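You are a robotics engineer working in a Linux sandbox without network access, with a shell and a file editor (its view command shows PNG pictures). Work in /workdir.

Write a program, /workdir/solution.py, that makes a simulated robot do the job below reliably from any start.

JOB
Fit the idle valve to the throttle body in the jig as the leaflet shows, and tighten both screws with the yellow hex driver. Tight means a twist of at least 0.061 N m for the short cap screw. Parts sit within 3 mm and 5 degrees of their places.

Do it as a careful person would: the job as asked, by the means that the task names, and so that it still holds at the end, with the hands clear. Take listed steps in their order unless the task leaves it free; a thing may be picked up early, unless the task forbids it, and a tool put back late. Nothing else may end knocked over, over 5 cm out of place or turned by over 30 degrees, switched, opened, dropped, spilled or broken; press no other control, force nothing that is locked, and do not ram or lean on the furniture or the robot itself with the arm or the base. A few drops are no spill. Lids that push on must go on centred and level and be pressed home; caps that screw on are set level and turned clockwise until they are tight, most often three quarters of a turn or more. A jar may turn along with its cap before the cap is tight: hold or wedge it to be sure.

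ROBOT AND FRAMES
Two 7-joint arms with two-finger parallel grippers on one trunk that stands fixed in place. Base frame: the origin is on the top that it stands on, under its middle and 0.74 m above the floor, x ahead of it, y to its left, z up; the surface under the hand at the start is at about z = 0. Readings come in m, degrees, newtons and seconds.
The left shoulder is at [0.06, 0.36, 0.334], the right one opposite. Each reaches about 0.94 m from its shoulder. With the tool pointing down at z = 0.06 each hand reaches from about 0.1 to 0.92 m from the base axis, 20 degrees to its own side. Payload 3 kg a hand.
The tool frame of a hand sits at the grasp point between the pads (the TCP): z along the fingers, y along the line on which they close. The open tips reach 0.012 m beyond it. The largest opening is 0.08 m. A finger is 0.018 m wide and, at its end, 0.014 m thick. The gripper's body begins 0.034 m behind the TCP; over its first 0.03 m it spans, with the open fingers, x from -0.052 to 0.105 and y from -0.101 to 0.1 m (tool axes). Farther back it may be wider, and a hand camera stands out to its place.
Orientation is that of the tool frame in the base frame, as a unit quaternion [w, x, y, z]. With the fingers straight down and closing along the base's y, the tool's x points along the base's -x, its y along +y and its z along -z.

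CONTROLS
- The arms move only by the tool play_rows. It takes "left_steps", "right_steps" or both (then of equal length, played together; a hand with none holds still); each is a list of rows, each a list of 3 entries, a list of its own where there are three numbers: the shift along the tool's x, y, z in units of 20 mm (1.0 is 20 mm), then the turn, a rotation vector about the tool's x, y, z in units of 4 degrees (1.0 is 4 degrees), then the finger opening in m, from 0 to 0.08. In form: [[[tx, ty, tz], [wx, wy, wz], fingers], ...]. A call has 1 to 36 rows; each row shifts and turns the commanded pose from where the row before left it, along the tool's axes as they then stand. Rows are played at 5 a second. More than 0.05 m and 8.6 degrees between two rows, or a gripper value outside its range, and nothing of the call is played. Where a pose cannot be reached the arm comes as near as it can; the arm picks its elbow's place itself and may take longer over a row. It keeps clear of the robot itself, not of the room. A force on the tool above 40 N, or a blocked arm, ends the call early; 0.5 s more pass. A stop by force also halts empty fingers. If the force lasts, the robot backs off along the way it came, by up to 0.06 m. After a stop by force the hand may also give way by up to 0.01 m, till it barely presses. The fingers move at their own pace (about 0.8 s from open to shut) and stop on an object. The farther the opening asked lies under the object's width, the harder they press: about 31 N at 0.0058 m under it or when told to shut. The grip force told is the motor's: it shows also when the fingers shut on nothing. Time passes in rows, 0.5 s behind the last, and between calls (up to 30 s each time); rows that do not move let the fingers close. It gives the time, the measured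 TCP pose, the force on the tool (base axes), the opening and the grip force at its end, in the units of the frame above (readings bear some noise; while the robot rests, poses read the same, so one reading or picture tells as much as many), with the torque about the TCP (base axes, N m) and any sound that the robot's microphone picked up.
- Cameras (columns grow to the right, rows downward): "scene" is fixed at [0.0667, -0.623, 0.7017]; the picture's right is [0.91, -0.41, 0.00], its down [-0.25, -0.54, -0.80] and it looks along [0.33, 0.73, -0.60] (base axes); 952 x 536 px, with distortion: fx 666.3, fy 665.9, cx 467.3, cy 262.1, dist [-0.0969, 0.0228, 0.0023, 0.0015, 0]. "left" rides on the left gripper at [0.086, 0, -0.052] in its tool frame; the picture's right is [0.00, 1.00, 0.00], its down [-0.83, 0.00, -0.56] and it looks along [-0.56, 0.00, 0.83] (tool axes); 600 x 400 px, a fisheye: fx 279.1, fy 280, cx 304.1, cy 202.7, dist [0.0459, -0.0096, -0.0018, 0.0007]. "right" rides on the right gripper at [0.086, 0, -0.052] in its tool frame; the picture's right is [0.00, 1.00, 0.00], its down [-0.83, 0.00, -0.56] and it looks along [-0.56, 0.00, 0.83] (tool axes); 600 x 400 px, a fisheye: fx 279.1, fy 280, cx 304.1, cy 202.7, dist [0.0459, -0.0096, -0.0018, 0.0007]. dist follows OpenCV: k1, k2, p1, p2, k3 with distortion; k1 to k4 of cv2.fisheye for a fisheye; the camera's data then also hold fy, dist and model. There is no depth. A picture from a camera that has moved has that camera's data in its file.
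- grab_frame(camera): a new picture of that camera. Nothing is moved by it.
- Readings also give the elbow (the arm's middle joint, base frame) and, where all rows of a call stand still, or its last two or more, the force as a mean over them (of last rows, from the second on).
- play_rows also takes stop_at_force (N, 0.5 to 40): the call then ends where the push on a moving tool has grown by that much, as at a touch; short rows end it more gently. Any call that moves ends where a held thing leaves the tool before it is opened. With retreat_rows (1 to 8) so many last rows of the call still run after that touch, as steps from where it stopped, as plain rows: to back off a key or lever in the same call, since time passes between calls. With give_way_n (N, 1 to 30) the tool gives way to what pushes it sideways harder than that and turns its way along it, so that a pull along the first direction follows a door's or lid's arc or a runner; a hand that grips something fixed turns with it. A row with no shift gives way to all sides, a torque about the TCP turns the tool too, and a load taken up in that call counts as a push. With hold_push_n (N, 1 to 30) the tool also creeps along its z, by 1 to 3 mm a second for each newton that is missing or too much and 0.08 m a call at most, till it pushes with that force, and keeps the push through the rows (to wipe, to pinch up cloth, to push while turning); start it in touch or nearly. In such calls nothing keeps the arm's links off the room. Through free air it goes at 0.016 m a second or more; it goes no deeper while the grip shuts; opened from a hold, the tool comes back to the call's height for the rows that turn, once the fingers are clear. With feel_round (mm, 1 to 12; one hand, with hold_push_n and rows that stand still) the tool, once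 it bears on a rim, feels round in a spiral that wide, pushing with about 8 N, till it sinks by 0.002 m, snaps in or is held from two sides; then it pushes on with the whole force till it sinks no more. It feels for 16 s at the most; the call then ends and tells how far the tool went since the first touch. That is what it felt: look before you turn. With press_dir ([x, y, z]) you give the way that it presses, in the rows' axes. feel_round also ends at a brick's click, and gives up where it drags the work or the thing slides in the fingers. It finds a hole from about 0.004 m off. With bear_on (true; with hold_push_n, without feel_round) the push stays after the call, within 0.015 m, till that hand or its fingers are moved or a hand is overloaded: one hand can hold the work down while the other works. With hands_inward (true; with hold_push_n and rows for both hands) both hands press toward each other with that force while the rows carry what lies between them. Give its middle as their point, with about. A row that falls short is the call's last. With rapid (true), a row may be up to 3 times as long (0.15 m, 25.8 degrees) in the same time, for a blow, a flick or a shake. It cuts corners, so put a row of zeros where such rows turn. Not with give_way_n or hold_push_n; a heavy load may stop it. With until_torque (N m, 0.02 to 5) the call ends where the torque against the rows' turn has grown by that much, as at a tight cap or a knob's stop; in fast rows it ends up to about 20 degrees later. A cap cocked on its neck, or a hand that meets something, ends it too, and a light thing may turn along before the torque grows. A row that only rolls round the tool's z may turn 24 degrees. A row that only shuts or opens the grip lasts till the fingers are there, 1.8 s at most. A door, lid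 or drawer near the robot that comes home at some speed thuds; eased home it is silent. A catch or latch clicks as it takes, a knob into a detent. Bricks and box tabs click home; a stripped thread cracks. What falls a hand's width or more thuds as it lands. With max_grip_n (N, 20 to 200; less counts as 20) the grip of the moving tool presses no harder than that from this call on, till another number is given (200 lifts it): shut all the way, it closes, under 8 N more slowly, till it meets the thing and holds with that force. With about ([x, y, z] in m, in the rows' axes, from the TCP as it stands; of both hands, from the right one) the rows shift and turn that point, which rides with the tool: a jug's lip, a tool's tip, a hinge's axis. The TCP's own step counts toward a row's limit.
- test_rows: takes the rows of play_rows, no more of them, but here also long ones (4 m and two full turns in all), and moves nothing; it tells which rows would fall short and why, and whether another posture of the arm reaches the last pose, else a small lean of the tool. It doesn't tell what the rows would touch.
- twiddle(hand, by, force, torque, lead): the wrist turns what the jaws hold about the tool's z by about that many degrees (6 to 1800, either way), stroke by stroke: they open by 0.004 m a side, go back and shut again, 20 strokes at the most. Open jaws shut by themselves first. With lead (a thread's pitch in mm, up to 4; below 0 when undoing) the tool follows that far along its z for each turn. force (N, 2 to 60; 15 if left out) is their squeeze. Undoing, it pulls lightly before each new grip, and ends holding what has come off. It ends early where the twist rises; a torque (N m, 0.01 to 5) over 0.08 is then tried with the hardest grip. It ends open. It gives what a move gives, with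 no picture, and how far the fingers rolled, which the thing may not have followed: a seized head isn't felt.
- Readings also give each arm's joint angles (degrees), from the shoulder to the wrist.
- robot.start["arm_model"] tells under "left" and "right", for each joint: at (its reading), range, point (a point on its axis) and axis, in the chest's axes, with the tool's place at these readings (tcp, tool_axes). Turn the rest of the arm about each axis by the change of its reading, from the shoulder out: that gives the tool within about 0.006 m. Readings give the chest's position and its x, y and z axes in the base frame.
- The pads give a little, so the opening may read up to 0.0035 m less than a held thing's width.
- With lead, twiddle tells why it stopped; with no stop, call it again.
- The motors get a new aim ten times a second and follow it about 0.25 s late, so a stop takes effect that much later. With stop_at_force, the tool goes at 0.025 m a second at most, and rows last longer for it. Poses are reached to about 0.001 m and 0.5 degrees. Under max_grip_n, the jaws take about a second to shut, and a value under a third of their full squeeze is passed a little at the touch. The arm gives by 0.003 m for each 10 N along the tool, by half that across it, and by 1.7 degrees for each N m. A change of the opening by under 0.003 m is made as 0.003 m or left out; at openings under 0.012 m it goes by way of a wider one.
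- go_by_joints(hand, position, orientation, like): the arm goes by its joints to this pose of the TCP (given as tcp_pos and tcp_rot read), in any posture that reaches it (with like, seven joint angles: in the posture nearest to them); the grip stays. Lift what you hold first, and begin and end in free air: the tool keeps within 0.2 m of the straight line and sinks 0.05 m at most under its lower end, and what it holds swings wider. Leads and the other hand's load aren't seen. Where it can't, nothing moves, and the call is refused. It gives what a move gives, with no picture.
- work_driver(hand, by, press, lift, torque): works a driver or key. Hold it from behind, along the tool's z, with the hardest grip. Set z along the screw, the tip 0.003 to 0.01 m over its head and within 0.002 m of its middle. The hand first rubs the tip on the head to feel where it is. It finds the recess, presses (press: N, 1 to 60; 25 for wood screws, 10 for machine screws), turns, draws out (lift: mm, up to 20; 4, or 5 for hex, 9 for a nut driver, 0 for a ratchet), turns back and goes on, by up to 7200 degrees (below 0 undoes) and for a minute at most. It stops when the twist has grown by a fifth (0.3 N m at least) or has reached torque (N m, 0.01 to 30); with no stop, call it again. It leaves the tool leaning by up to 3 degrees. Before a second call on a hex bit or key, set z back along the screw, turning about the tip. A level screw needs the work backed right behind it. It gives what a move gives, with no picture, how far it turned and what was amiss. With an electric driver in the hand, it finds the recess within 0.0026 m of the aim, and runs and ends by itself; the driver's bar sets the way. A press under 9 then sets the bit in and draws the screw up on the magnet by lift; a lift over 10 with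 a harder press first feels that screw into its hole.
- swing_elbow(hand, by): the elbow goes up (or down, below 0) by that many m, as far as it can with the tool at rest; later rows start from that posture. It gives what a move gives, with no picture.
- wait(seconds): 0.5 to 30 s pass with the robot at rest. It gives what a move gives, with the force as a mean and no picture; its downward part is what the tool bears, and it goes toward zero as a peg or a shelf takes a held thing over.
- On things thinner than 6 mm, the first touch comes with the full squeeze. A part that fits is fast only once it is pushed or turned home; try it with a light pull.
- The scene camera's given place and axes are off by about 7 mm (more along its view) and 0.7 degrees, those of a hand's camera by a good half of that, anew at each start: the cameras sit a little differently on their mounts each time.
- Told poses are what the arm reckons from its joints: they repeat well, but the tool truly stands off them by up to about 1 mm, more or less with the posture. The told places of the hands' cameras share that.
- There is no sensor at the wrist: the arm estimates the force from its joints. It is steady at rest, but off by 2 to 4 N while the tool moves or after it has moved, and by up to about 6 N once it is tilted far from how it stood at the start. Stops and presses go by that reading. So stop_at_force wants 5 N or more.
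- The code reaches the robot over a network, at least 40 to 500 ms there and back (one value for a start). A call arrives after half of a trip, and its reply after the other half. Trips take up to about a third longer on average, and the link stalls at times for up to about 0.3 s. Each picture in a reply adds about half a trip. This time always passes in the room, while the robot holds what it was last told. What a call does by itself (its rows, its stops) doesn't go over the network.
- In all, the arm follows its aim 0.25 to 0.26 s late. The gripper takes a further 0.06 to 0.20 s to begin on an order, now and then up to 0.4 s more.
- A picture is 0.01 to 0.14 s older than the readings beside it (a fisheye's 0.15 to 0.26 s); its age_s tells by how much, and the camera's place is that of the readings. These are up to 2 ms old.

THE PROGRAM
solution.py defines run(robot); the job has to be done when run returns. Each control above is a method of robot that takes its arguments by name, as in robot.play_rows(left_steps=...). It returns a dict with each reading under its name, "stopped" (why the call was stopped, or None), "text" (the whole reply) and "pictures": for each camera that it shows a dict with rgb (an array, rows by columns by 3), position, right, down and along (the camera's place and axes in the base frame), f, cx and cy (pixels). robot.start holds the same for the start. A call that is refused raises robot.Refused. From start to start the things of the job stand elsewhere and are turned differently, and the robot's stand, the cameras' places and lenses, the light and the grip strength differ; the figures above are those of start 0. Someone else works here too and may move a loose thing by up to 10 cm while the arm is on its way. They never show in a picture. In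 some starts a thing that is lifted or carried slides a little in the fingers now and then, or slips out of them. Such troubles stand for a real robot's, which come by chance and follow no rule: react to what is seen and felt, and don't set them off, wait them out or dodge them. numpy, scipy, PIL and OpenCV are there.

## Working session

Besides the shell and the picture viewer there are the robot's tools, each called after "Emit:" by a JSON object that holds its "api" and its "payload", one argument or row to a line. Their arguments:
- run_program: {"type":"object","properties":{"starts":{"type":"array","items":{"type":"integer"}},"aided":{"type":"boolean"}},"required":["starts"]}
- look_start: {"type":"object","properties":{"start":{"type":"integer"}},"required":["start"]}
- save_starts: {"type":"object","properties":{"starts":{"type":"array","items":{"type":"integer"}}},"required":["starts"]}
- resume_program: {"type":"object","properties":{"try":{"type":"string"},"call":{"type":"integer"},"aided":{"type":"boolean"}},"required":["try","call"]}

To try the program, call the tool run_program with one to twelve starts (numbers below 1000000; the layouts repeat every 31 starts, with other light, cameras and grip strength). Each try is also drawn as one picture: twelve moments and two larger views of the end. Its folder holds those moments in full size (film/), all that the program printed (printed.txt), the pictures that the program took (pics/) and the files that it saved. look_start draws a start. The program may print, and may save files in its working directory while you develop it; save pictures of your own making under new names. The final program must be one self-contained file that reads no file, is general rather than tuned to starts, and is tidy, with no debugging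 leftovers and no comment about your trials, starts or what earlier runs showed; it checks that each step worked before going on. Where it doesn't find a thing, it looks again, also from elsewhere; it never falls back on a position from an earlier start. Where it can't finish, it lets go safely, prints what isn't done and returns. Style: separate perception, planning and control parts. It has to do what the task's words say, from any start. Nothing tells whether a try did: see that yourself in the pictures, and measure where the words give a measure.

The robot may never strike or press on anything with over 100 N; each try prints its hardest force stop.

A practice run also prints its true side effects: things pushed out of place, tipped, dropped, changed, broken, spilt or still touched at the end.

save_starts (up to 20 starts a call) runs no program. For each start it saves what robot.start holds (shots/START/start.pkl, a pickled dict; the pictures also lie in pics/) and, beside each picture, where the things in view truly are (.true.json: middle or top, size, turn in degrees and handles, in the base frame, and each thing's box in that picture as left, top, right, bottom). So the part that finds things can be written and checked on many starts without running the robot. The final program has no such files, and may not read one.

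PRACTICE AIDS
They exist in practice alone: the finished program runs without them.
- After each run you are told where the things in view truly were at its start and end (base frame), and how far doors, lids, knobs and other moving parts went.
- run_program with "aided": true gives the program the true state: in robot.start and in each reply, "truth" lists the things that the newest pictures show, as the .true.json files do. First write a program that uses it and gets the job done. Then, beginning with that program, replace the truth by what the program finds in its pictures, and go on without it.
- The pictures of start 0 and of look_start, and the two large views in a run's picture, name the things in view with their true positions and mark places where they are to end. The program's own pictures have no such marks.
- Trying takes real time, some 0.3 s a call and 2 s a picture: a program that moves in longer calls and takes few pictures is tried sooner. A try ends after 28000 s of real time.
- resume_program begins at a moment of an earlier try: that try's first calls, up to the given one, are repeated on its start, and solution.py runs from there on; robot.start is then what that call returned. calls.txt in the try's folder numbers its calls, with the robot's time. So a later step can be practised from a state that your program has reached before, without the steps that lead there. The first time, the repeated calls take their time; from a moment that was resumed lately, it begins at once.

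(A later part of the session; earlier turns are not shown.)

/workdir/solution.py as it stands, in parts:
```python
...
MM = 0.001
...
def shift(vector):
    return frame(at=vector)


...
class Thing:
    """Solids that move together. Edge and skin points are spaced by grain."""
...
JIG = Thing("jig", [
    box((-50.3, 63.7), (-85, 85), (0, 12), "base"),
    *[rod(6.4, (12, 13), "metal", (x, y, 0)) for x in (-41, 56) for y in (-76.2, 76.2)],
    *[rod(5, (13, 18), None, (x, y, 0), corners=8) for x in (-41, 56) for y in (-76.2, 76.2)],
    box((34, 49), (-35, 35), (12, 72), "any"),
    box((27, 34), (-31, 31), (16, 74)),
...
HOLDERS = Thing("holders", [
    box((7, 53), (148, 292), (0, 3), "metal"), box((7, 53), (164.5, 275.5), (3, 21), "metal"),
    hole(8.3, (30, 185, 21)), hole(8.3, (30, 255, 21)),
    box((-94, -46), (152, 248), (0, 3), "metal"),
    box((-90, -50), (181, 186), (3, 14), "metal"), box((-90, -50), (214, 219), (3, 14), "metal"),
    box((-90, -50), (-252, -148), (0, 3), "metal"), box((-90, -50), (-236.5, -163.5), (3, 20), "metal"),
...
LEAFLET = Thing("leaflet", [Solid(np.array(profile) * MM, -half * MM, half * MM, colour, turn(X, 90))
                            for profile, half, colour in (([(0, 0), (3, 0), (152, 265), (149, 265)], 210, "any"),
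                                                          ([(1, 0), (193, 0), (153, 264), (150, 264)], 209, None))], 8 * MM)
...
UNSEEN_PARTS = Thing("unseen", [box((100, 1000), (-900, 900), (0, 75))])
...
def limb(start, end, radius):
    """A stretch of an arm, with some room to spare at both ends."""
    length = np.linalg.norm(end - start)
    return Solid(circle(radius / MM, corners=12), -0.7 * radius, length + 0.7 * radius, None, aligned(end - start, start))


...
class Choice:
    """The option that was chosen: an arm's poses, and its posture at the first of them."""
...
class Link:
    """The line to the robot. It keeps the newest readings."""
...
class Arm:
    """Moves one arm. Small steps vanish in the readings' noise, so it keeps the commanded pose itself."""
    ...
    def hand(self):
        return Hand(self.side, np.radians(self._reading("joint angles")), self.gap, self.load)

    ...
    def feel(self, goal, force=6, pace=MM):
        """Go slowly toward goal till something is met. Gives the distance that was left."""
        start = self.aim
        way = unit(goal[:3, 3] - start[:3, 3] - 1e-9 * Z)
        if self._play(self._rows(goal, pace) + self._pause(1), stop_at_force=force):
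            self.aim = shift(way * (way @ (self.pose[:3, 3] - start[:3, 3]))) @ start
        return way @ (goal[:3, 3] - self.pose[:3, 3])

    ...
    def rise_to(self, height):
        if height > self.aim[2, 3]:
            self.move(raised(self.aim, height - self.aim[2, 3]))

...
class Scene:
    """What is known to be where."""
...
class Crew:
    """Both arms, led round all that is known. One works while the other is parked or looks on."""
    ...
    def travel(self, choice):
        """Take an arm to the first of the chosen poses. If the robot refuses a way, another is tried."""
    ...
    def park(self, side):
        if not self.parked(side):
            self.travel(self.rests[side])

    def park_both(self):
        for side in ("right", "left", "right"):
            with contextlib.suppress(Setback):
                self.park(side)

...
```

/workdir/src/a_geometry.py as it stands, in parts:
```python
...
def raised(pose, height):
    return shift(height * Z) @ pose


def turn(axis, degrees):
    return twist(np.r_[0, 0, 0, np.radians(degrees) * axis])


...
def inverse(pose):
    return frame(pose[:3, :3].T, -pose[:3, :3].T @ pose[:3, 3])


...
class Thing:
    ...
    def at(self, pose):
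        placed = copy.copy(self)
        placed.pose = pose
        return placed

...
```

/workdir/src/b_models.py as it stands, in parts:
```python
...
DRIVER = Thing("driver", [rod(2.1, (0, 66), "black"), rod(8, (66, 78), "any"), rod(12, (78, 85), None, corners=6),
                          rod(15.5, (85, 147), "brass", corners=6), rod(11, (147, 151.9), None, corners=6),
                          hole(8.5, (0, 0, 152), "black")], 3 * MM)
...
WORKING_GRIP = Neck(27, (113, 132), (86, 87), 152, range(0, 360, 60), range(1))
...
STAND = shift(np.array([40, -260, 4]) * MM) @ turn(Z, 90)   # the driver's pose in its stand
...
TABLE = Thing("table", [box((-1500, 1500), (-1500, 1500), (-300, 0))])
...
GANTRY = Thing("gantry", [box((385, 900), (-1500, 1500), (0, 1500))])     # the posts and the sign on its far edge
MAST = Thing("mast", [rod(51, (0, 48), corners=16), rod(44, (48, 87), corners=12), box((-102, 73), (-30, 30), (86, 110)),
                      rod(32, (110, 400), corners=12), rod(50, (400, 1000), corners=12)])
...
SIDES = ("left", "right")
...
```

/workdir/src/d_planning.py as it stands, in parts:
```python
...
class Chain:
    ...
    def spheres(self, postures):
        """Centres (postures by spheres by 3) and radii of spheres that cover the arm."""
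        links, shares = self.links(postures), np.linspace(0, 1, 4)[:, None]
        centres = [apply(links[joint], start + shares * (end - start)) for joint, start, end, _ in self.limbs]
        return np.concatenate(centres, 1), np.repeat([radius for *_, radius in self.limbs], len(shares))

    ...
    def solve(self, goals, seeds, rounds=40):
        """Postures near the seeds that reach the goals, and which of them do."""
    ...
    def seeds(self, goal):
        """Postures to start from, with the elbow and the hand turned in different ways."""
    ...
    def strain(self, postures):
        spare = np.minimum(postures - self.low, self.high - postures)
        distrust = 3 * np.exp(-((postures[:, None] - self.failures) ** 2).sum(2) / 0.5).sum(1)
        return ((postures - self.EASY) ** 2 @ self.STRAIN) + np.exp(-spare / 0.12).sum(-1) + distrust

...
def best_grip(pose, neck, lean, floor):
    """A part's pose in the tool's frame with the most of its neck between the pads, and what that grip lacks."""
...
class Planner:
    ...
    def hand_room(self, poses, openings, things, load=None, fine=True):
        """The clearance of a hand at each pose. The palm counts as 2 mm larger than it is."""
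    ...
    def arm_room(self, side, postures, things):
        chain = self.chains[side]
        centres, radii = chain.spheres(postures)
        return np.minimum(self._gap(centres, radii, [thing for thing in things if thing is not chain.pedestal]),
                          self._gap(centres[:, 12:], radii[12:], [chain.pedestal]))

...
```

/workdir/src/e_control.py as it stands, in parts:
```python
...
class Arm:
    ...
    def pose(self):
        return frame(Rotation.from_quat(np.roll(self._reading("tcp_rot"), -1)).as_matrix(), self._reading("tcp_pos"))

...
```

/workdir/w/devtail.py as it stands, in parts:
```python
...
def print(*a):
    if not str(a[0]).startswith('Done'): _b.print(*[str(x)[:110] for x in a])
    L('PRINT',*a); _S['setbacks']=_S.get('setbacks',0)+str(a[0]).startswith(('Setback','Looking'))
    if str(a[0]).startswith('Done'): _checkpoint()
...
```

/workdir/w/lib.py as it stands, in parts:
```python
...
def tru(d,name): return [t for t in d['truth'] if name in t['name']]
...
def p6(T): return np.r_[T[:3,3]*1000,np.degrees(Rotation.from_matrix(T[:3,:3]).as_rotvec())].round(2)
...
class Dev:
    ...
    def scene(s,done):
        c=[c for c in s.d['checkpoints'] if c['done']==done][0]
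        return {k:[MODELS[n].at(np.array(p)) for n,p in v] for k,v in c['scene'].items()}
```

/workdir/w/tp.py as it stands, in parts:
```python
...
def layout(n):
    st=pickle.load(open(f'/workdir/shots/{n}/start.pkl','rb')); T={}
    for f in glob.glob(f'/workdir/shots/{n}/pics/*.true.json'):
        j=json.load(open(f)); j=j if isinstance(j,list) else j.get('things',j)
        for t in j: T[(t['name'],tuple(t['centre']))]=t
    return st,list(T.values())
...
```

```bash
cd /workdir && cat w/lib.py w/tp.py; cat w/ed.py; cat w/mkresume.py
```

```text
import pickle,glob,os,sys,time,json
_parts=[f for f in ('a_geometry','b_models','c_perception','d_planning','e_control','f_job') if os.path.exists(f'/workdir/src/{f}.py')]
for _f in _parts: exec(compile(open(f'/workdir/src/{_f}.py').read(),f'/workdir/src/{_f}.py','exec'))
np.set_printoptions(precision=3,suppress=True,linewidth=200)
def data(run): return pickle.load(open(glob.glob(f'/workdir/runs/{run}/data.pkl')[0],'rb'))
def bright(im,g=0.8): return np.clip(255*(im/215.)**g,0,255).astype(np.uint8)
def mont(ims,w,path='/workdir/w/a.jpg',k=1):
    ims=list(ims)
    while len(ims)%w: ims.append(0*ims[0])
    im=np.vstack([np.hstack(ims[i:i+w]) for i in range(0,len(ims),w)])
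    if im.ndim==3: im=im[:,:,::-1]
    cv2.imwrite(path,cv2.resize(im,None,fx=k,fy=k,interpolation=cv2.INTER_CUBIC) if k!=1 else im,[1,90])
def overlay(v,things,ctr=None,rad=None,size=480,allsolids=False,grain=None,hide=True,g=0.75,col=(255,0,0)):
    img=v.image
    if ctr is None:
        k=1.5; u=np.array([300,200.]); r=np.array([300,200.]); sz=(900,600)
    else:
        u=v.project(ctr); r=np.ones(2)*rad/np.linalg.norm(v.eye-ctr)*279; k=size/2/r[0]; sz=(size,size)
    M=np.array([[-1/k,0,u[0]+r[0]],[0,-1/k,u[1]+r[1]]]); im=cv2.warpAffine(img,M,sz,flags=cv2.INTER_CUBIC|cv2.WARP_INVERSE_MAP)
    im=np.ascontiguousarray(bright(im.clip(0),g))
    for t in things:
        t2=Thing('x',[copy.copy(s) for s in t.solids],grain or t.grain).at(t.pose)
        if allsolids:
            for s in t2.solids: s.colour='any'
        P,_=t2.outline(v.eye); P=apply(t.pose,P)
        for o in things:
            if o is not t and hide: P=P[~o.hides(P,v.eye)]
        for q in ((u+r-v.project(P))*k):
            if np.abs(q).max()<5000: cv2.circle(im,(int(round(q[0])),int(round(q[1]))),1,col,-1)
    return im
def tru(d,name): return [t for t in d['truth'] if name in t['name']]
def true_leaflet(d):
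    t=tru(d,'leaflet')[0]; return LEAFLET.at(shift(np.array(t['centre'])*[1,1,0])@turn(Z,t['yaw']+90)@shift([-0.0965,0,0]))
def runs(pat='02[4-9]'): return sorted(os.path.basename(os.path.dirname(f)) for f in glob.glob(f'/workdir/runs/{pat}*/data.pkl'))
def mkviews(d,mounts=None):
    P=Planner(d['start']); out=[]; g={}
    for p in d['pics']:
        o='left' if p['side']=='right' else 'right'
        scr=[fingers(round(p['gap'],3)).at(p['tool']),MAST]+[c.pedestal for c in P.chains.values()]+P.bulk(Hand(o,p['other'],0.08))
        g.setdefault(p['side'],white_balance(p['rgb'])); v=View(p,p['side'],mounts[p['side']] if mounts else np.eye(4),g[p['side']],scr); v.tag=p['tag']; out.append(v)
    return out
def p6(T): return np.r_[T[:3,3]*1000,np.degrees(Rotation.from_matrix(T[:3,:3]).as_rotvec())].round(2)
def calibrated(r):
    d=data(r); c=pickle.load(open(f'/workdir/runs/{r}/cal.pkl','rb')); return d,mkviews(d,c['M']),[JIG.at(c['bench']),HOLDERS.at(c['bench']),LEAFLET.at(c['leaf'])]
from PIL import Image
LOW_AIR=UNSEEN
MODELS={t.name:t for t in (SLIDE,MOTOR,PLATE,SCREW,DRIVER,JIG,HOLDERS,LEAFLET)}
class Dev:
    def __init__(s,run):
        s.run=run; s.d=pickle.load(open(f'/workdir/runs/{run}/dev.pkl','rb')); s.P=Planner(s.d['start']); s.by={v['n']:v for v in s.d['views']}; s.dumps=s.d['dumps']
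        s.trunk=[MAST]+[c.pedestal for c in s.P.chains.values()]
    def view(s,n):
        p=dict(s.by[n]); fs=sorted((f for f in glob.glob(f'/workdir/runs/{s.run}/pics/*.png') if not os.path.basename(f).startswith('000')),key=lambda f:int(os.path.basename(f).split('_')[0]))
        f=[fs[-len(s.by):][list(s.by).index(n)]]; assert p['side'] in f[0]
        p['rgb']=np.array(Image.open(f[0]).convert('RGB')); o='left' if p['side']=='right' else 'right'
        s.g=getattr(s,'g',{})
        if 'gains' not in p and p['side'] not in s.g:
            s.g[p['side']]=white_balance(Image.open([f for f in fs if p['side'] in f][0]).convert('RGB'))
        v=View(p,p['side'],p['mount'],p['gains'] if 'gains' in p else s.g[p['side']],[fingers(round(p['gap'],3)).at(p['tool']),*s.trunk,*s.P.bulk(Hand(o,p['other'],p['ogap']))]); v.n=n; v.tool=p['tool']; return v
    def dec(s,x):
        if isinstance(x,tuple) and x and x[0]=='view': return s.view(x[1])
        if isinstance(x,tuple) and x and x[0]=='thing': return MODELS[x[1]].at(x[2])
        if isinstance(x,list): return [s.dec(y) for y in x]
        return x
    def get(s,tag,name=None):
        for d in s.dumps:
            if d['tag']==tag and (name is None or name in [v[1] for k,v in d.items() if k in('held','part','guess')]): yield {k:s.dec(v) for k,v in d.items()}
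    def scene(s,done):
        c=[c for c in s.d['checkpoints'] if c['done']==done][0]
        return {k:[MODELS[n].at(np.array(p)) for n,p in v] for k,v in c['scene'].items()}
from lib import *
def layout(n):
    st=pickle.load(open(f'/workdir/shots/{n}/start.pkl','rb')); T={}
    for f in glob.glob(f'/workdir/shots/{n}/pics/*.true.json'):
        j=json.load(open(f)); j=j if isinstance(j,list) else j.get('things',j)
        for t in j: T[(t['name'],tuple(t['centre']))]=t
    return st,list(T.values())
def world(n,rng):
    st,T=layout(n); d=dict(truth=T); dr=tru(d,'driver'); pl=tru(d,'plate')
    B=shift([dr[0]['centre'][0]-.04,dr[0]['centre'][1]+.26,0]) if dr else shift([pl[0]['centre'][0]+.07,pl[0]['centre'][1]-.2,0])
    F=[JIG.at(B),HOLDERS.at(B)]; parts=[]
    for m in (SLIDE,MOTOR,PLATE,SCREW):
        for t in tru(d,m.name):
            c=np.array(t['centre']); fl=floor_under(c[None],F)[0] if m is not PLATE else .014
            lean=min(RESTS[m.name],key=lambda l:abs(l-t['tilt']))
            parts.append(laid(m,np.r_[c[:2],fl],lean,t['yaw'] if lean==0 else rng.uniform(0,360)))
    return st,B,F,true_leaflet(d),parts,DRIVER.at(B@shift([.04,-.26,.004])@turn(Z,90))
if __name__=='__main__':
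  for n in map(int,sys.argv[1:]):
    rng=np.random.default_rng(n); st,B,F,leaf,parts,drv=world(n,rng); P=Planner(st); fixed=[TABLE,MAST]+[c.pedestal for c in P.chains.values()]
    hands={}
    for side,way in (('left',1),('right',-1)):
        poses=np.array([aligned(-Z,(0.3,0.52*way,0.38),heading(a)) for a in (180,150,210)])
        hands[side]=Hand(side,P.choose(Hand(side,np.radians(st[side+'_joint angles']),.08),poses[:,None],np.zeros(3),fixed+[LOW_AIR]).posture,.08)
    posts=[Seat(B@shift([0,y*.0241,.0975]),.1094,.1094) for y in (-1,1)]
    seats={'slide':[Seat(raised(B,.07),.1015,.1015)],'motor':[Seat(raised(B,.0871),.1015)],'plate':[Seat(raised(B,.1054)@turn(Z,90),.147,spins=range(0,360,180))],'screw':posts}
    fitted=[]; line=f'{n} bore {B[:2,3]}'
    while parts:
        p=parts.pop(0); t0=time.time(); res=[]
        for side in SIDES:
            oth=P.bulk(hands['left' if side=='right' else 'right'])
            r=P.transfer(hands[side],p,NECKS[p.name],floor_under(p.middle[None],F)[0],seats[p.name],fixed+F+[leaf,drv]+parts+fitted+oth)
            if r: res.append(r)
        if not res: line+=f'\n   {p.name} NONE {(p.middle-B[:3,3])*1000} ax {p.pose[:3,2]}'; seat=seats[p.name][0]
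        else:
            r=min(res,key=lambda r:r.cost); seat=r.seat
            line+=f'\n   {p.name} {r.pick.side}{len(res)} c{r.cost:.1f} w{r.neck.width} o{r.opening*1000:.0f} lean{np.degrees(np.arctan2(-r.grip[0,2],-r.grip[2,2])):.0f} org{(r.grip[:3,3]*1000).round(1)} pickc{r.pick.cost:.1f} tilt{angle(r.pick.poses[1][:3,2],-Z):.0f} placec{r.place.cost:.1f} rel{seat.release(r.grip)[2,3]*1000:.1f} {time.time()-t0:.0f}s'
        if p.name!='slide': fitted.append(p.at(seat.pose))
        seats[p.name]=[s for s in seats[p.name] if apart(s.pose,seat.pose)>.01]
    print(line,flush=True)
G,M,C,D,E,F=[f'/workdir/src/{n}.py' for n in ('a_geometry','b_models','c_perception','d_planning','e_control','f_job')]; T='/workdir/w/devtail.py'
def sub(path,old,new,count=1):
    s=open(path).read(); assert s.count(old)>=1,(path,old[:60]); open(path,'w').write(s.replace(old,new,count))
def between(path,a,b,new):
    s=open(path).read(); i=s.index(a); j=s.index(b,i) if b else len(s); open(path,'w').write(s[:i]+new+s[j:])
"""usage: mkresume.py RUN STEPS_DONE -> w/resumetail.py ; prints the call to resume from"""
import sys,pickle
d=pickle.load(open(f'/workdir/runs/{sys.argv[1]}/dev.pkl','rb')); c=[c for c in d['checkpoints'] if c['done']==int(sys.argv[2])][0]
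open('/workdir/w/resumetail.py','w').write(f'''
_C={c!r}
_ARM={d['start']['arm_model']!r}
def _resume(job):
    M={{t.name:t for t in (SLIDE,MOTOR,PLATE,SCREW,DRIVER,JIG,HOLDERS,LEAFLET)}}
    for k,v in _C['scene'].items(): setattr(job.scene,k,[M[n].at(np.array(p)) for n,p in v])
    job.scene.unknown=[]; job.scout.mounts={{k:np.array(v) for k,v in _C['mounts'].items()}}; job.scout.surveys=1
    job.fitter.stand=Seat(job.scene.bench@STAND,STAND_TOP,spins=range(0,360,60)); _S['done']=_C['done']; _S['n']=_C['n']
    for n in ('find_jig','fit_slide','fit_motor','fit_plate','put_in_screws','tighten_screws')[:_C['done']]: setattr(job,n,lambda:None)
    _S['done']=0; job.run()
_S['main']=_resume
_oldrun=run
def run(robot):
    robot.start.setdefault('arm_model',_ARM); _oldrun(robot)
''')
print('resume at call',c['n'])
```

View /workdir/runs/036_start40/film.png

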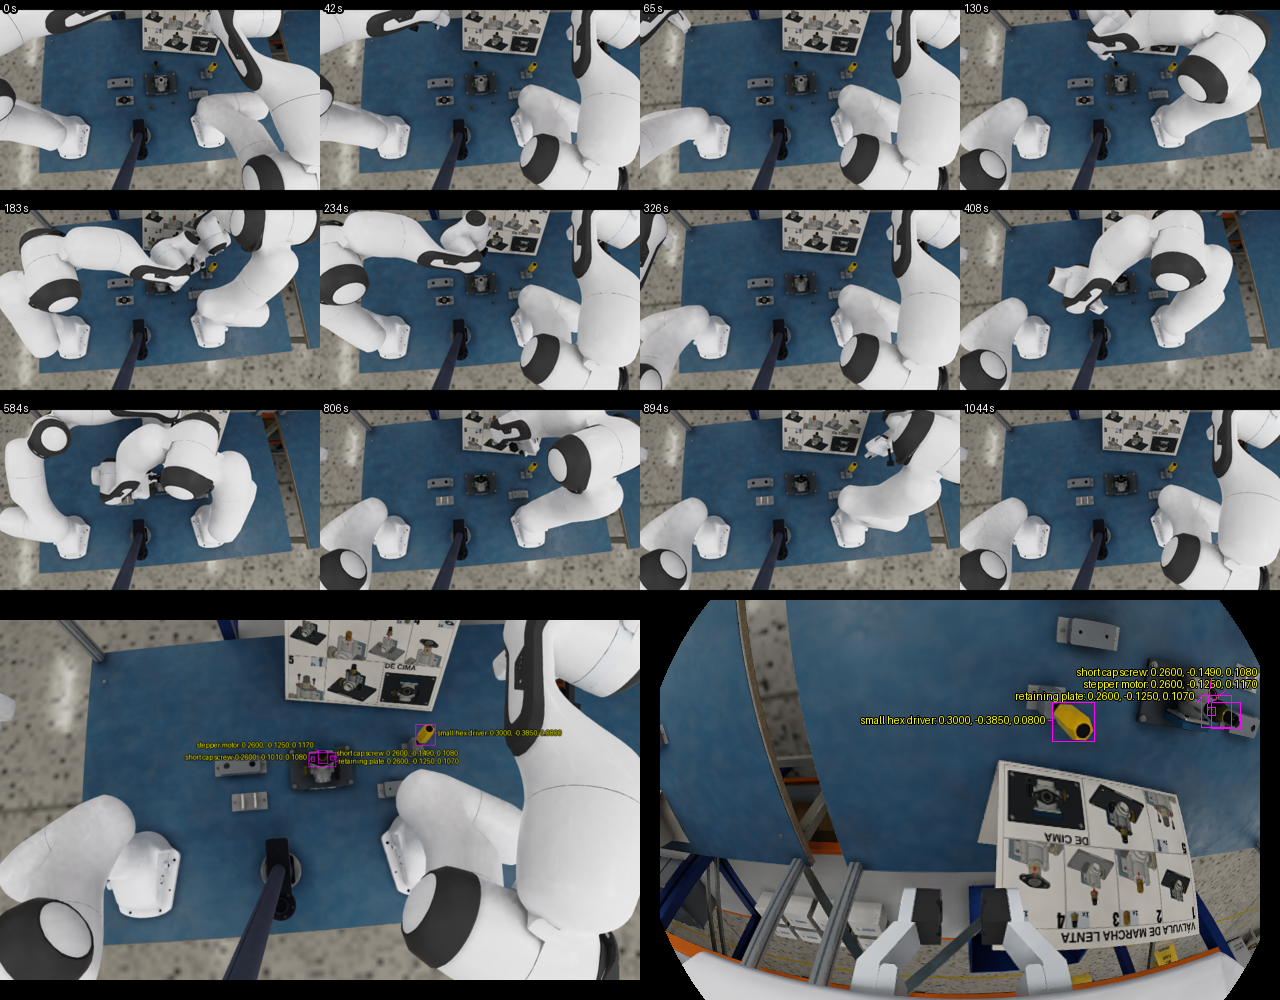

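```bash
cd /workdir && cat src/e_control.py
```

```text
# ======================================================================================
# Control
# ======================================================================================

class Setback(Exception):
    """A step did not go as planned. It may be tried again."""


class Refusal(Setback):
    """A move could not be made, and the arm is where it was."""


class Bump(Setback):
    """A move was stopped on its way."""


class Impasse(Exception):
    """A step cannot be done, and trying it again will not help."""


class Link:
    """The line to the robot. It keeps the newest readings."""

    def __init__(self, robot):
        self.robot, self.readings = robot, robot.start

    def call(self, control, **arguments):
        try:
            self.readings = getattr(self.robot, control)(**arguments)
        except self.robot.Refused as refusal:
            raise Refusal(f"{control} was refused: {refusal}") from refusal
        return self.readings["stopped"] or ""

    def picture(self, camera):
        return self.robot.grab_frame(camera=camera)["pictures"][camera]


class Arm:
    """Moves one arm. Small steps vanish in the readings' noise, so it keeps the commanded pose itself."""

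    ROWS_PER_CALL = 36

    def __init__(self, link, side):
        self.link, self.side = link, side
        self.aim = self.pose
        self.opening = min(self.gap, WIDE_OPEN)
        self.load = None

    def _reading(self, name):
        return np.array(self.link.readings[f"{self.side}_{name}"])

    @property
    def pose(self):
        return frame(Rotation.from_quat(np.roll(self._reading("tcp_rot"), -1)).as_matrix(), self._reading("tcp_pos"))

    @property
    def gap(self):
        return float(self._reading("finger_gap"))

    @property
    def twisting(self):
        """The torque that resists a clockwise turn about the tool's z."""
        return -self._reading("wrist_torque") @ self.pose[:3, 2]

    @property
    def hand(self):
        return Hand(self.side, np.radians(self._reading("joint angles")), self.gap, self.load)

    @property
    def held(self):
        return self.load.at(self.pose @ self.load.pose)

    def holding(self, pose):
        """The tool's pose at which the held part is at pose."""
        return pose @ inverse(self.load.pose)

    def _judge(self, stopped):
        """Raise for the stops that were not asked for."""
        if "left the tool" in stopped:
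            self.aim, self.load = self.pose, None
            raise Setback("it slipped out of the fingers")
        if stopped and "asked" not in stopped:
            self.aim = self.pose
            raise Bump(stopped)

    def _go(self, pose, posture):
        stopped = self.link.call("go_by_joints", hand=self.side, position=pose[:3, 3].tolist(),
                                 orientation=np.roll(Rotation.from_matrix(pose[:3, :3]).as_quat(), 1).tolist(),
                                 like=np.degrees(posture).tolist())
        self.aim = pose
        self._judge(stopped)

    def hop(self, pose, posture):
        """Go to a pose by a straight joint move. If something is in the way, go back."""
        start = self.pose, self.hand.posture
        try:
            self._go(pose, posture)
        except Bump as bump:
            self._go(*start)
            raise Refusal(str(bump)) from bump

    def _row(self, goal):
        """The row that takes the aim to goal, rounded as the robot rounds it."""
        change = difference(self.aim, goal)
        move, spin = np.round(change[:3], 4), np.round(np.degrees(change[3:]), 2)
        self.aim = self.aim @ twist(np.r_[move, np.radians(spin)])
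        return [(move / 0.02).tolist(), (spin / 4).tolist(), self.opening]

    def _rows(self, goal, pace):
        start = self.aim
        change = difference(start, goal)
        count = int(max(np.linalg.norm(change[:3]) / pace, np.degrees(np.linalg.norm(change[3:])) / 6)) + 1
        return [self._row(start @ twist(change * k / count)) for k in range(1, count + 1)]

    def _pause(self, rows):
        return [[[0, 0, 0], [0, 0, 0], self.opening]] * rows

    def _play(self, rows, **options):
        for first in range(0, len(rows), self.ROWS_PER_CALL):
            steps = {f"{self.side}_steps": rows[first:first + self.ROWS_PER_CALL]}
            stopped = self.link.call("play_rows", **steps, **options)
            self._judge(stopped)
            if stopped:
                return True
        return False

    def _check_arrival(self):
        if apart(self.pose, self.aim) > 6 * MM:
            self.aim = self.pose
            raise Setback(f"the {self.side} hand fell short of its aim")

    def move(self, *poses, pace=0.015):
        """Go through the poses in straight lines, by so many metres a row, and come to rest."""
        self._play([row for pose in poses for row in self._rows(pose, pace) + self._pause(1)])
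        self._check_arrival()

    def feel(self, goal, force=6, pace=MM):
        """Go slowly toward goal till something is met. Gives the distance that was left."""
        start = self.aim
        way = unit(goal[:3, 3] - start[:3, 3] - 1e-9 * Z)
        if self._play(self._rows(goal, pace) + self._pause(1), stop_at_force=force):
            self.aim = shift(way * (way @ (self.pose[:3, 3] - start[:3, 3]))) @ start
        return way @ (goal[:3, 3] - self.pose[:3, 3])

    def grip(self, opening):
        self.opening = float(opening)
        self._play(self._pause(1))

    def rise_to(self, height):
        if height > self.aim[2, 3]:
            self.move(raised(self.aim, height - self.aim[2, 3]))

    def roll(self, degrees, **options):
        """Turn the tool clockwise about its z, through the held part's lower end. Tells whether a torque ended it."""
        count, point = int(abs(degrees) / 20) + 1, self.load.pose[:3, 3].round(4)
        step = round(degrees / count, 2)
        self.aim = self.aim @ shift(point) @ turn(Z, step * count) @ shift(-point)
        stopped = self._play([[[0, 0, 0], [0, 0, step / 4], self.opening]] * count, about=point.tolist(), **options)
        if options:
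            self.aim = self.pose if stopped else raised(self.aim, self.pose[2, 3] - self.aim[2, 3])
        return stopped


class Scene:
    """What is known to be where."""

    def __init__(self):
        self.fixtures = []      # the jig and the holders
        self.others = []        # the leaflet and the driver in its stand
        self.loose = []         # parts as they were last seen lying about, the surest first
        self.fitted = []
        self.unknown = [UNSEEN]

    @property
    def bench(self):
        return self.fixtures[0].pose

    @property
    def solid(self):
        return self.fixtures + self.others + self.fitted + self.loose

    def forget(self, part):
        """Strike out what was thought to be at a part's place."""
        for things in (self.others, self.loose, self.fitted):
            things[:] = [thing for thing in things
                         if thing.name != part.name or np.linalg.norm(thing.middle - part.middle) > 0.012]


class Crew:
    """Both arms, led round all that is known. One works while the other is parked or looks on."""

    def __init__(self, link, scene):
        self.link, self.scene, self.planner = link, scene, Planner(link.readings)
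        self.arms = {side: Arm(link, side) for side in SIDES}
        self.trunk = [MAST] + [chain.pedestal for chain in self.planner.chains.values()]
        self.rests = {}
        for side, way in zip(SIDES, (1, -1)):
            poses = np.array([[aligned(-Z, (0.3, 0.52 * way, 0.38), heading(yaw))] for yaw in (150, 180, 210)])
            self.rests[side] = self.planner.choose(self.arms[side].hand, poses, np.zeros(3), self.trunk + [UNSEEN])

    def other(self, side):
        return self.arms[SIDES[side == "left"]]

    def parked(self, side):
        return apart(self.arms[side].pose, self.rests[side].poses[0]) < 0.01

    def obstacles(self, side, alone=False):
        """All that an arm has to keep clear of, now or once the other one is parked."""
        other = self.other(side).hand
        if alone:
            other = replace(other, posture=self.rests[other.side].posture)
        room = [TABLE, self.planner.chains[other.side].precinct] + [GANTRY.at(jig.pose) for jig in self.scene.fixtures[:1]]
        return room + self.trunk + self.scene.solid + self.scene.unknown + self.planner.bulk(other)

    def nearest(self, point):
        """The arms, the one that is better placed for that point first."""
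        return sorted(self.arms.values(), key=lambda arm: 0.12 * self.parked(arm.side)
                      + np.linalg.norm(point - self.planner.chains[arm.side].shoulder))

    def travel(self, choice):
        """Take an arm to the first of the chosen poses. If the robot refuses a way, another is tried."""
        arm, chain = self.arms[choice.side], self.planner.chains[choice.side]
        for attempt in range(4):
            route = self.planner.route(arm.hand, choice.posture, self.obstacles(arm.side), detour=attempt > 0)
            if route is None:
                break
            with contextlib.suppress(Refusal):
                for posture in self.planner.hops(arm.side, arm.hand.posture, route)[:-1]:
                    arm.hop(chain.tools(posture)[0], posture)
                arm.hop(choice.poses[0], choice.posture)
                return
        chain.distrust(choice.posture)
        raise Setback(f"there is no free way for the {arm.side} arm")

    def park(self, side):
        if not self.parked(side):
            self.travel(self.rests[side])

    def park_both(self):
        for side in ("right", "left", "right"):
            with contextlib.suppress(Setback):
                self.park(side)

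    def go_alone(self, choice):
        """Park the other arm, with this one out of its way if need be, and take this one to the chosen pose."""
        try:
            self.park(self.other(choice.side).side)
        except Setback:
            self.park(choice.side)
            self.park(self.other(choice.side).side)
        self.travel(choice)
```

```bash
cd /workdir/w && cat > t40.py <<'EOF'
from lib import *
D=Dev('036_start40'); S=D.scene(5); P=D.P
B=S['fixtures'][0].pose; drv=DRIVER.at(B@STAND)
print({k:[t.name for t in v] for k,v in S.items()})
print('ranges',np.degrees(P.chains['right'].low).round(),np.degrees(P.chains['right'].high).round(),P.chains['right'].shoulder,P.chains['left'].shoulder)
grip,lack=best_grip(drv.pose,WORKING_GRIP,0,0.05); print(p6(grip),lack)
for side in SIDES:
    ch=P.chains[side]; o=P.chains['left' if side=='right' else 'right']
    things=[TABLE,MAST,GANTRY.at(B),ch.pedestal,o.precinct]+S['fixtures']+S['others'][:1]+S['fitted']
    for spin in range(0,360,60):
        end=drv.pose@turn(Z,spin)@inverse(grip)
        out=[]
        for h in (0,0.05,0.11):
            g=raised(end,h); seeds=np.array(ch.seeds(g)); q,good=ch.solve(np.tile(g,(len(seeds),1,1)),seeds)
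            rooms=P.arm_room(side,q,things)
            out.append((int(good.sum()),round(float(rooms[good].max()*1000)) if good.any() else None))
        print(side,spin,(end[:3,3]*1000).round(),out,'hand',P.hand_room([end,raised(end,.11)],.039,things)*1000)
EOF
python3 t40.py
```

```text
{'fixtures': ['jig', 'holders'], 'others': ['leaflet', 'driver'], 'loose': [], 'fitted': ['slide', 'motor', 'plate', 'screw', 'screw']}
ranges [-157.  -92. -157.   13. -157.  -26. -202.] [157.  92. 157. 167. 157. 172. 112.] [ 0.06  -0.36   0.334] [0.06  0.36  0.334]
[ -0.    0.  124.5   0.  180.    0. ] 0.14928571428571427
left 0 [ 301. -384.  128.] [(6, -36), (6, -37), (6, -39)] hand [-16.366 -16.366]
left 60 [ 301. -384.  128.] [(6, -39), (6, -39), (6, -42)] hand [30. 30.]
left 120 [ 301. -384.  128.] [(9, -37), (9, -38), (9, -40)] hand [16.997 16.997]
left 180 [ 301. -384.  128.] [(9, -39), (9, -40), (9, -42)] hand [-16.576 -16.576]
left 240 [ 301. -384.  128.] [(6, -43), (6, -43), (6, -45)] hand [-10.773 -10.773]
left 300 [ 301. -384.  128.] [(6, -52), (6, -52), (6, -52)] hand [-1.468 -1.468]
right 0 [ 301. -384.  128.] [(0, None), (0, None), (0, None)] hand [27.1 27.1]
right 60 [ 301. -384.  128.] [(0, None), (0, None), (0, None)] hand [30. 30.]
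right 120 [ 301. -384.  128.] [(0, None), (0, None), (0, None)] hand [30. 30.]
right 180 [ 301. -384.  128.] [(0, None), (0, None), (0, None)] hand [26.891 26.891]
right 240 [ 301. -384.  128.] [(0, None), (0, None), (0, None)] hand [30. 30.]
right 300 [ 301. -384.  128.] [(0, None), (0, None), (0, None)] hand [30. 30.]
```

```bash
cd /workdir/w && cat > t41.py <<'EOF'
from lib import *
import tp
for n in range(31):
    try:
        st,T=tp.layout(n); d=dict(truth=T); dr=tru(d,'driver'); pl=tru(d,'plate')
        b=(dr[0]['centre'][0]-.04,dr[0]['centre'][1]+.26) if dr else (pl[0]['centre'][0]+.07,pl[0]['centre'][1]-.2)
        print(n,np.round(b,3),end=' | ')
    except Exception as e: print(n,'?',end=' | ')
print()
D=Dev('036_start40'); S=D.scene(5); P=D.P
B=S['fixtures'][0].pose; drv=DRIVER.at(B@STAND)
grip,lack=best_grip(drv.pose,WORKING_GRIP,0,0.05); rng=np.random.default_rng(0)
for side in SIDES:
    ch=P.chains[side]; o=P.chains['left' if side=='right' else 'right']
    things=[TABLE,MAST,GANTRY.at(B),ch.pedestal,o.precinct]+S['fixtures']+S['others'][:1]+S['fitted']
    for spin in range(0,360,60):
        end=drv.pose@turn(Z,spin)@inverse(grip)
        for h in (0,0.11):
            g=raised(end,h); seeds=rng.uniform(ch.low,ch.high,(400,7)); q,good=ch.solve(np.tile(g,(len(seeds),1,1)),seeds,rounds=80)
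            rooms=np.where(good,P.arm_room(side,q,things),-1); k=(rooms-0.001*ch.strain(q)).argmax()
            if good.any(): print(side,spin,h,good.sum(),(rooms>0).sum(),round(rooms[k]*1000),np.degrees(q[k]).round(),'strain %.1f'%ch.strain(q[k:k+1])[0])
EOF
python3 t41.py
```

```text
0 [ 0.31  -0.075] | 1 [ 0.31  -0.025] | 2 [ 0.36  -0.225] | 3 [ 0.31  -0.175] | 4 [ 0.31  -0.175] | 5 [ 0.26  -0.075] | 6 [ 0.31  -0.225] | 7 [0.31  0.075] | 8 [0.36  0.025] | 9 [ 0.26  -0.125] | 10 [ 0.36  -0.225] | 11 [0.36  0.025] | 12 [ 0.36  -0.225] | 13 [ 0.31  -0.025] | 14 [0.36  0.025] | 15 [ 0.36  -0.125] | 16 [ 0.36  -0.175] | 17 [ 0.31  -0.025] | 18 [0.36  0.025] | 19 [0.36  0.025] | 20 [ 0.36  -0.075] | 21 [0.36  0.025] | 22 [ 0.36  -0.075] | 23 [ 0.36  -0.175] | 24 [ 0.31  -0.125] | 25 [ 0.36  -0.075] | 26 [ 0.36  -0.075] | 27 [ 0.36  -0.075] | 28 [ 0.36  -0.125] | 29 [ 0.36  -0.225] | 30 [ 0.36  -0.175] | 
left 0 0 120 0 -23 [  41.   85.   81.   53.  -81.   86. -177.] strain 5.0
left 0 0.11 111 0 -27 [  44.   79.   88.   47.  -80.   96. -179.] strain 5.1
left 60 0 193 0 -23 [  41.   85.   81.   53.  -81.   86. -117.] strain 4.4
left 60 0.11 179 0 -27 [  44.   80.   91.   47.  -84.   97. -119.] strain 4.7
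left 120 0 231 0 -23 [ 41.  85.  80.  53. -80.  86. -57.] strain 4.1
left 120 0.11 255 0 -27 [ 44.  79.  87.  47. -80.  96. -59.] strain 4.2
left 180 0 223 0 -23 [ 41.  85.  81.  53. -81.  86.   3.] strain 4.3
left 180 0.11 237 0 -27 [ 44.  79.  88.  47. -81.  96.   1.] strain 4.4
left 240 0 218 0 -23 [ 41.  85.  82.  53. -81.  86.  63.] strain 4.8
left 240 0.11 208 0 -27 [ 44.  78.  86.  47. -78.  95.  61.] strain 4.5
left 300 0 166 0 -43 [ 57.  62.  28.  56. -27.  67. 112.] strain 3.5
left 300 0.11 163 0 -43 [ 55.  58.  35.  50. -30.  79. 112.] strain 3.6
```

```bash
cd /workdir/w && cat > t42.py <<'EOF'
from lib import *
D=Dev('036_start40'); S=D.scene(5); P=D.P
B=S['fixtures'][0].pose; drv=DRIVER.at(B@STAND)
print(D.d['start']['arm_model']['right']['range'])
grip,lack=best_grip(drv.pose,WORKING_GRIP,0,0.05); rng=np.random.default_rng(0)
side='right'; ch=P.chains[side]; o=P.chains['left']
things=[TABLE,MAST,GANTRY.at(B),ch.pedestal,o.precinct]+S['fixtures']+S['others'][:1]+S['fitted']
lo,hi=np.radians(D.d['start']['arm_model']['right']['range']).T
for m in (5,3,1,0):
    ch.low,ch.high=lo+np.radians(m),hi-np.radians(m)
    end=drv.pose@turn(Z,60)@inverse(grip)
    for h in (0,0.05,0.11):
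        g=raised(end,h); seeds=rng.uniform(ch.low,ch.high,(600,7)); q,good=ch.solve(np.tile(g,(len(seeds),1,1)),seeds,rounds=120)
        rooms=np.where(good,P.arm_room(side,q,things),-1); k=(rooms-0.001*ch.strain(q)).argmax()
        print(m,h,good.sum(),(rooms>0).sum(),*((round(rooms[k]*1000),np.degrees(q[k]).round()) if good.any() else ()))
ch=P.chains['left']; q=np.radians([41,85,81,53,-81,86,-117]); c,r=ch.spheres(q)
print(((np.linalg.norm(c[0,:,:2]-[.06,-.36],axis=1)-r)*1000).round().reshape(-1,4)); print((c[0]*1000).round()[12:20])
EOF
python3 t42.py; grep -h REFUSED ../runs/0[23]*/log.txt | cut -c1-250 | head -20
```

```text
[[-164.0, 164.0], [-99.0, 99.0], [-164.0, 164.0], [6.0, 174.0], [-164.0, 164.0], [-33.0, 179.0], [-209.0, 119.0]]
5 0 77 77 30 [  75.   14.  -91.  156. -149.  -28.  -14.]
5 0.05 0 0
5 0.11 0 0
3 0 66 66 30 [  75.   15.  -91.  156. -148.  -28.  -15.]
3 0.05 0 0
3 0.11 0 0
1 0 103 103 30 [  76.   16.  -92.  156. -146.  -29.  -17.]
1 0.05 0 0
1 0.11 184 0 -32 [  54.  -98.  -62.  171.  -63.  102. -104.]
0 0 91 91 30 [  76.   16.  -92.  156. -146.  -29.  -18.]
0 0.05 0 0
0 0.11 216 0 -31 [  54.  -99.  -62.  171.  -64.  103. -104.]
[[558. 534. 513. 496.]
 [412. 416. 420. 424.]
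 [454. 401. 350. 302.]
 [287. 258. 231. 207.]
 [127. 171. 215. 260.]
 [193. 185. 181. 180.]
 [189. 189. 189. 189.]]
[[ 316.  -97.  349.]
 [ 314. -137.  346.]
 [ 311. -177.  343.]
 [ 309. -217.  340.]
 [ 235. -292.  334.]
 [ 281. -295.  334.]
 [ 328. -298.  335.]
 [ 374. -300.  335.]]
[c255 t516 r123] REFUSED right [3.5, -26.1, 0.8, 154.6, 10.3, 59.5, 43.2] [-5.6, 5.5, 4.4, 147.9, 53.6, 84.7, -157.1] other [-30.0, -51.0, -3.0, 154.0, -2.0, 76.0, -31.0] [ 404. -311.  264.] [ 364. -206.  187.]
[c517 t1107 r958] REFUSED right [94.7, -33.5, 42.9, 129.1, -12.2, 92.6, -14.9] [80.2, -41.2, 39.8, 106.2, -7.9, 88.2, -19.5] other [-30.0, -51.0, -3.0, 154.0, -3.0, 76.0, -31.0] [-177.  -92.  438.] [-195.  -49.  654.]
[c518 t1109 r960] REFUSED right [92.2, -29.1, 47.6, 115.9, -12.6, 102.2, -13.6] [100.5, -19.1, 33.6, 119.6, -27.7, 102.2, 19.5] other [-30.0, -51.0, -3.0, 154.0, -3.0, 76.0, -31.0] [-219. -104.  493.] [-138.  -27.  467.]
[c112 t286 r309] REFUSED right [34.4, 15.4, 12.5, 112.5, -10.9, 51.7, -49.0] [57.2, 37.4, 16.2, 98.7, -12.9, 43.0, -55.7] other [-30.0, -50.0, -3.0, 154.0, -2.0, 76.0, -31.0] [490.  71. 244.] [273. 286. 124.]
[c114 t290 r312] REFUSED right [54.8, 30.6, 19.1, 98.8, -11.5, 49.7, -56.7] [57.2, 37.4, 16.2, 98.7, -12.9, 43.0, -55.7] other [-30.0, -50.0, -3.0, 154.0, -2.0, 76.0, -31.0] [274. 283. 195.] [273. 286. 124.]
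[c115 t294 r313] REFUSED right [49.8, 51.9, 27.9, 85.1, -26.6, 32.7, -59.6] [57.2, 37.4, 16.2, 98.7, -12.9, 43.0, -55.7] other [-30.0, -50.0, -3.0, 154.0, -2.0, 76.0, -31.0] [282. 374. 110.] [273. 286. 124.]
[c117 t297 r315] REFUSED right [50.6, 38.2, 10.6, 91.1, -1.1, 41.6, -33.2] [57.2, 37.4, 16.2, 98.7, -12.9, 43.0, -55.7] other [-30.0, -50.0, -3.0, 154.0, -2.0, 76.0, -31.0] [422. 275. 169.] [273. 286. 124.]
[c135 t347 r351] REFUSED right [26.9, 9.2, 11.6, 115.3, -9.2, 57.3, -33.2] [55.0, 39.3, 19.0, 95.6, -12.5, 47.6, -34.1] other [-30.0, -51.0, -3.0, 154.0, -3.0, 76.0, -31.0] [525. -17. 276.] [272. 288. 124.]
[c136 t349 r352] REFUSED right [29.8, 12.9, 12.3, 100.7, -14.9, 33.8, -23.3] [54.1, 34.8, 20.3, 95.1, -11.0, 52.5, -34.8] other [-30.0, -51.0, -3.0, 154.0, -3.0, 76.0, -31.0] [608. 110. 423.] [272. 288. 174.]
[c139 t355 r356] REFUSED right [54.1, 28.4, 20.8, 91.0, -8.1, 62.7, -36.4] [55.0, 39.3, 19.0, 95.6, -12.5, 47.6, -34.1] other [-30.0, -51.0, -3.0, 154.0, -3.0, 76.0, -31.0] [271. 288. 264.] [272. 288. 124.]
[c142 t361 r358] REFUSED right [54.0, 28.3, 21.0, 91.1, -8.2, 62.6, -36.2] [55.0, 39.3, 19.0, 95.6, -12.5, 47.6, -34.1] other [-30.0, -51.0, -3.0, 154.0, -3.0, 76.0, -31.0] [271. 288. 264.] [272. 288. 124.]
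[c160 t414 r399] REFUSED right [26.3, 8.8, 11.9, 116.0, -8.6, 56.4, -48.8] [55.9, 38.8, 17.7, 96.3, -11.5, 46.6, -57.8] other [-30.0, -51.0, -3.0, 154.0, -3.0, 76.0, -31.0] [525. -17. 276.] [273. 287. 123.]
[c163 t421 r402] REFUSED right [54.5, 27.8, 19.6, 91.8, -7.1, 61.9, -60.1] [55.9, 38.8, 17.7, 96.3, -11.5, 46.6, -57.8] other [-30.0, -51.0, -3.0, 154.0, -3.0, 76.0, -31.0] [277. 285. 263.] [273. 287. 123.]
[c165 t425 r404] REFUSED right [54.4, 27.8, 19.7, 91.9, -7.2, 61.8, -60.4] [55.9, 38.8, 17.7, 96.3, -11.5, 46.6, -57.8] other [-30.0, -51.0, -3.0, 154.0, -3.0, 76.0, -31.0] [276. 285. 264.] [273. 287. 123.]
[c169 t433 r408] REFUSED right [54.2, 27.6, 19.9, 92.2, -7.2, 61.5, -60.1] [55.9, 38.8, 17.7, 96.3, -11.5, 46.6, -57.8] other [-30.0, -51.0, -3.0, 154.0, -3.0, 76.0, -31.0] [277. 284. 264.] [273. 287. 123.]
[c188 t481 r439] REFUSED right [19.0, 10.1, 21.3, 115.6, -19.1, 58.6, 48.1] [48.9, 40.4, 27.9, 96.2, -26.5, 49.2, 87.1] other [-30.0, -51.0, -3.0, 154.0, -2.0, 76.0, -31.0] [524. -21. 270.] [264. 288. 128.]
[c189 t483 r441] REFUSED right [35.3, 24.2, 8.7, 94.9, -28.7, 37.4, 76.6] [48.9, 40.4, 27.9, 96.2, -26.5, 49.2, 87.1] other [-30.0, -51.0, -3.0, 154.0, -2.0, 76.0, -31.0] [622. 132. 326.] [264. 288. 128.]
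[c191 t488 r443] REFUSED right [43.6, 30.7, 19.0, 99.1, -18.0, 72.9, 91.1] [48.9, 40.4, 27.9, 96.2, -26.5, 49.2, 87.1] other [-30.0, -51.0, -3.0, 154.0, -2.0, 76.0, -31.0] [378. 139. 170.] [264. 288. 128.]
[c192 t491 r445] REFUSED right [26.3, 43.1, 41.4, 94.7, 8.6, 62.1, 104.0] [48.9, 40.4, 27.9, 96.2, -26.5, 49.2, 87.1] other [-30.0, -51.0, -3.0, 154.0, -2.0, 76.0, -31.0] [300. 245. 174.] [264. 288. 128.]
[c210 t540 r483] REFUSED right [35.1, 16.3, 12.2, 110.7, -10.6, 54.3, -46.8] [57.4, 38.6, 16.4, 96.3, -12.3, 46.4, -52.9] other [-30.0, -51.0, -3.0, 154.0, -2.0, 76.0, -31.0] [488.  74. 244.] [272. 288. 123.]
```

```bash
cd /workdir && cat build.sh && cat > w/exp1.py <<'EOF'

def run(robot):
    np.set_printoptions(precision=1,suppress=True,linewidth=200)
    scene=Scene(); crew=Crew(Link(robot),scene); crew.park_both()
    B=shift([.26,-.125,0]); scene.fixtures=[JIG.at(B),HOLDERS.at(B)]
    scene.others=[LEAFLET.at(shift([.539,-.264,0])@turn(Z,-9)@shift([-0.0965,0,0])),DRIVER.at(B@STAND)]; scene.unknown=[UNSEEN_PARTS]
    P=crew.planner; o=P.chains['right']; o.precinct=Thing("precinct",[limb(o.shoulder*[1,1,0],o.shoulder,0.10)])
    arm=crew.arms['left']; ch=P.chains['left']; arm.grip(0.05)
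    drv=scene.others[1]; grip,_=best_grip(drv.pose,WORKING_GRIP,0,0.05)
    def rad(q):
        c,r=ch.spheres(q); return round(float((np.linalg.norm(c[0,:,:2]-[.06,-.36],axis=1)-r).min()*1000))
    for spin,seed in ((60,[44,80,91,47,-84,97,-119]),(60,[55,58,35,50,-30,79,-119]),(60,[63,55,0,50,0,75,-119]),(120,[44,79,87,47,-80,96,-59])):
        end=drv.pose@turn(Z,spin)@inverse(grip); above=raised(end,.11)
        q,good=ch.solve(above[None],np.radians([seed]))
        try:
            crew.travel(Choice('left',0,[above],q[0],0))
            print('got above',spin,np.degrees(arm.hand.posture),rad(arm.hand.posture))
            arm.feel(raised(end,.035),force=8,pace=5*MM); print('  down',(arm.pose[:3,3]-end[:3,3])*1000,np.degrees(arm.hand.posture),rad(arm.hand.posture))
            arm.feel(end,force=8,pace=3*MM); print('  end',(arm.pose[:3,3]-end[:3,3])*1000,np.degrees(arm.hand.posture),rad(arm.hand.posture),crew.link.readings['stopped'])
            arm.rise_to(above[2,3])
        except Setback as s: print('FAIL',spin,np.degrees(q[0]),rad(q[0]),str(s)[:200])
        crew.park('left')
_oh=Arm.hop
def _h(self,p,q):
    try: _oh(self,p,q)
    except Refusal as r: print('   refused',str(r)[25:130]); raise
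Arm.hop=_h
EOF
./build.sh && cat w/exp1.py >> solution.py
```

```text
#!/bin/bash
# usage: build.sh [dev]
cd /workdir
python3 - "$@" <<'PY'
import sys
parts=[open(f'src/{n}.py').read().strip('\n') for n in ('a_geometry','b_models','c_perception','d_planning','e_control','f_job')]
s='\n\n\n'.join(parts)+'\n'
for extra in sys.argv[1:]: s+=open(f'w/{extra}tail.py').read()
open('solution.py','w').write(s); compile(s,'solution.py','exec'); print(len(s.splitlines()),'lines')
PY
2315 lines
```

Emit:
{"api": "run_program", "payload": {
  "starts": [40],
  "aided": true
}}

```text
start 40: the program ran to its end; ended at 130 s after 70 calls; force stops 0; side effects: none; picture: runs/037_start40/film.png
truly, at the start (base frame, m): valve slide middle [0.139, -0.066, 0.012], turned -135.0 degrees; stepper motor middle [0.37, -0.108, 0.03], turned 38.0 degrees; retaining plate middle [0.19, 0.075, 0.016], turned -90.0 degrees; short cap screw middle [0.159, -0.181, 0.003], turned 88.0 degrees; short cap screw middle [0.228, -0.29, 0.003], turned -26.0 degrees; small hex driver middle [0.3, -0.385, 0.08], turned -90.0 degrees; idle valve leaflet middle [0.539, -0.264, 0.133], turned -99.0 degrees
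truly, at the end (base frame, m): valve slide middle [0.139, -0.066, 0.012], turned -135.0 degrees; stepper motor middle [0.37, -0.108, 0.03], turned 38.0 degrees; retaining plate middle [0.19, 0.075, 0.016], turned -90.0 degrees; short cap screw middle [0.159, -0.181, 0.003], turned 88.0 degrees; short cap screw middle [0.228, -0.29, 0.003], turned -26.0 degrees; small hex driver middle [0.3, -0.385, 0.08], turned -90.0 degrees
   refused  it found no way there; nothing moved
   refused  it found no way there; nothing moved
   refused  it found no way there; nothing moved
   refused  it found no way there; nothing moved
FAIL 60 [  44.2   80.4   90.9   46.3  -83.7   97.3 -119.1] 123 there is no free way for the left arm
   refused  it found no way there; nothing moved
   refused  it found no way there; nothing moved
   refused  it found no way there; nothing moved
   refused  it found no way there; nothing moved
FAIL 60 [  55.    58.2   36.3   49.5  -30.8   79.7 -127.7] 107 there is no free way for the left arm
   refused  it found no way there; nothing moved
   refused  it found no way there; nothing moved
   refused  it found no way there; nothing moved
   refused  it found no way there; nothing moved
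FAIL 60 [  69.6   53.2    5.    50.7   -4.1   76.2 -136.4] 93 there is no free way for the left arm
   refused  it found no way there; nothing moved
   refused  it found no way there; nothing moved
   refused  it found no way there; nothing moved
   refused  it found no way there; nothing moved
FAIL 120 [ 44.2  78.7  87.3  46.4 -79.9  95.8 -59.2] 123 there is no free way for the left arm
```

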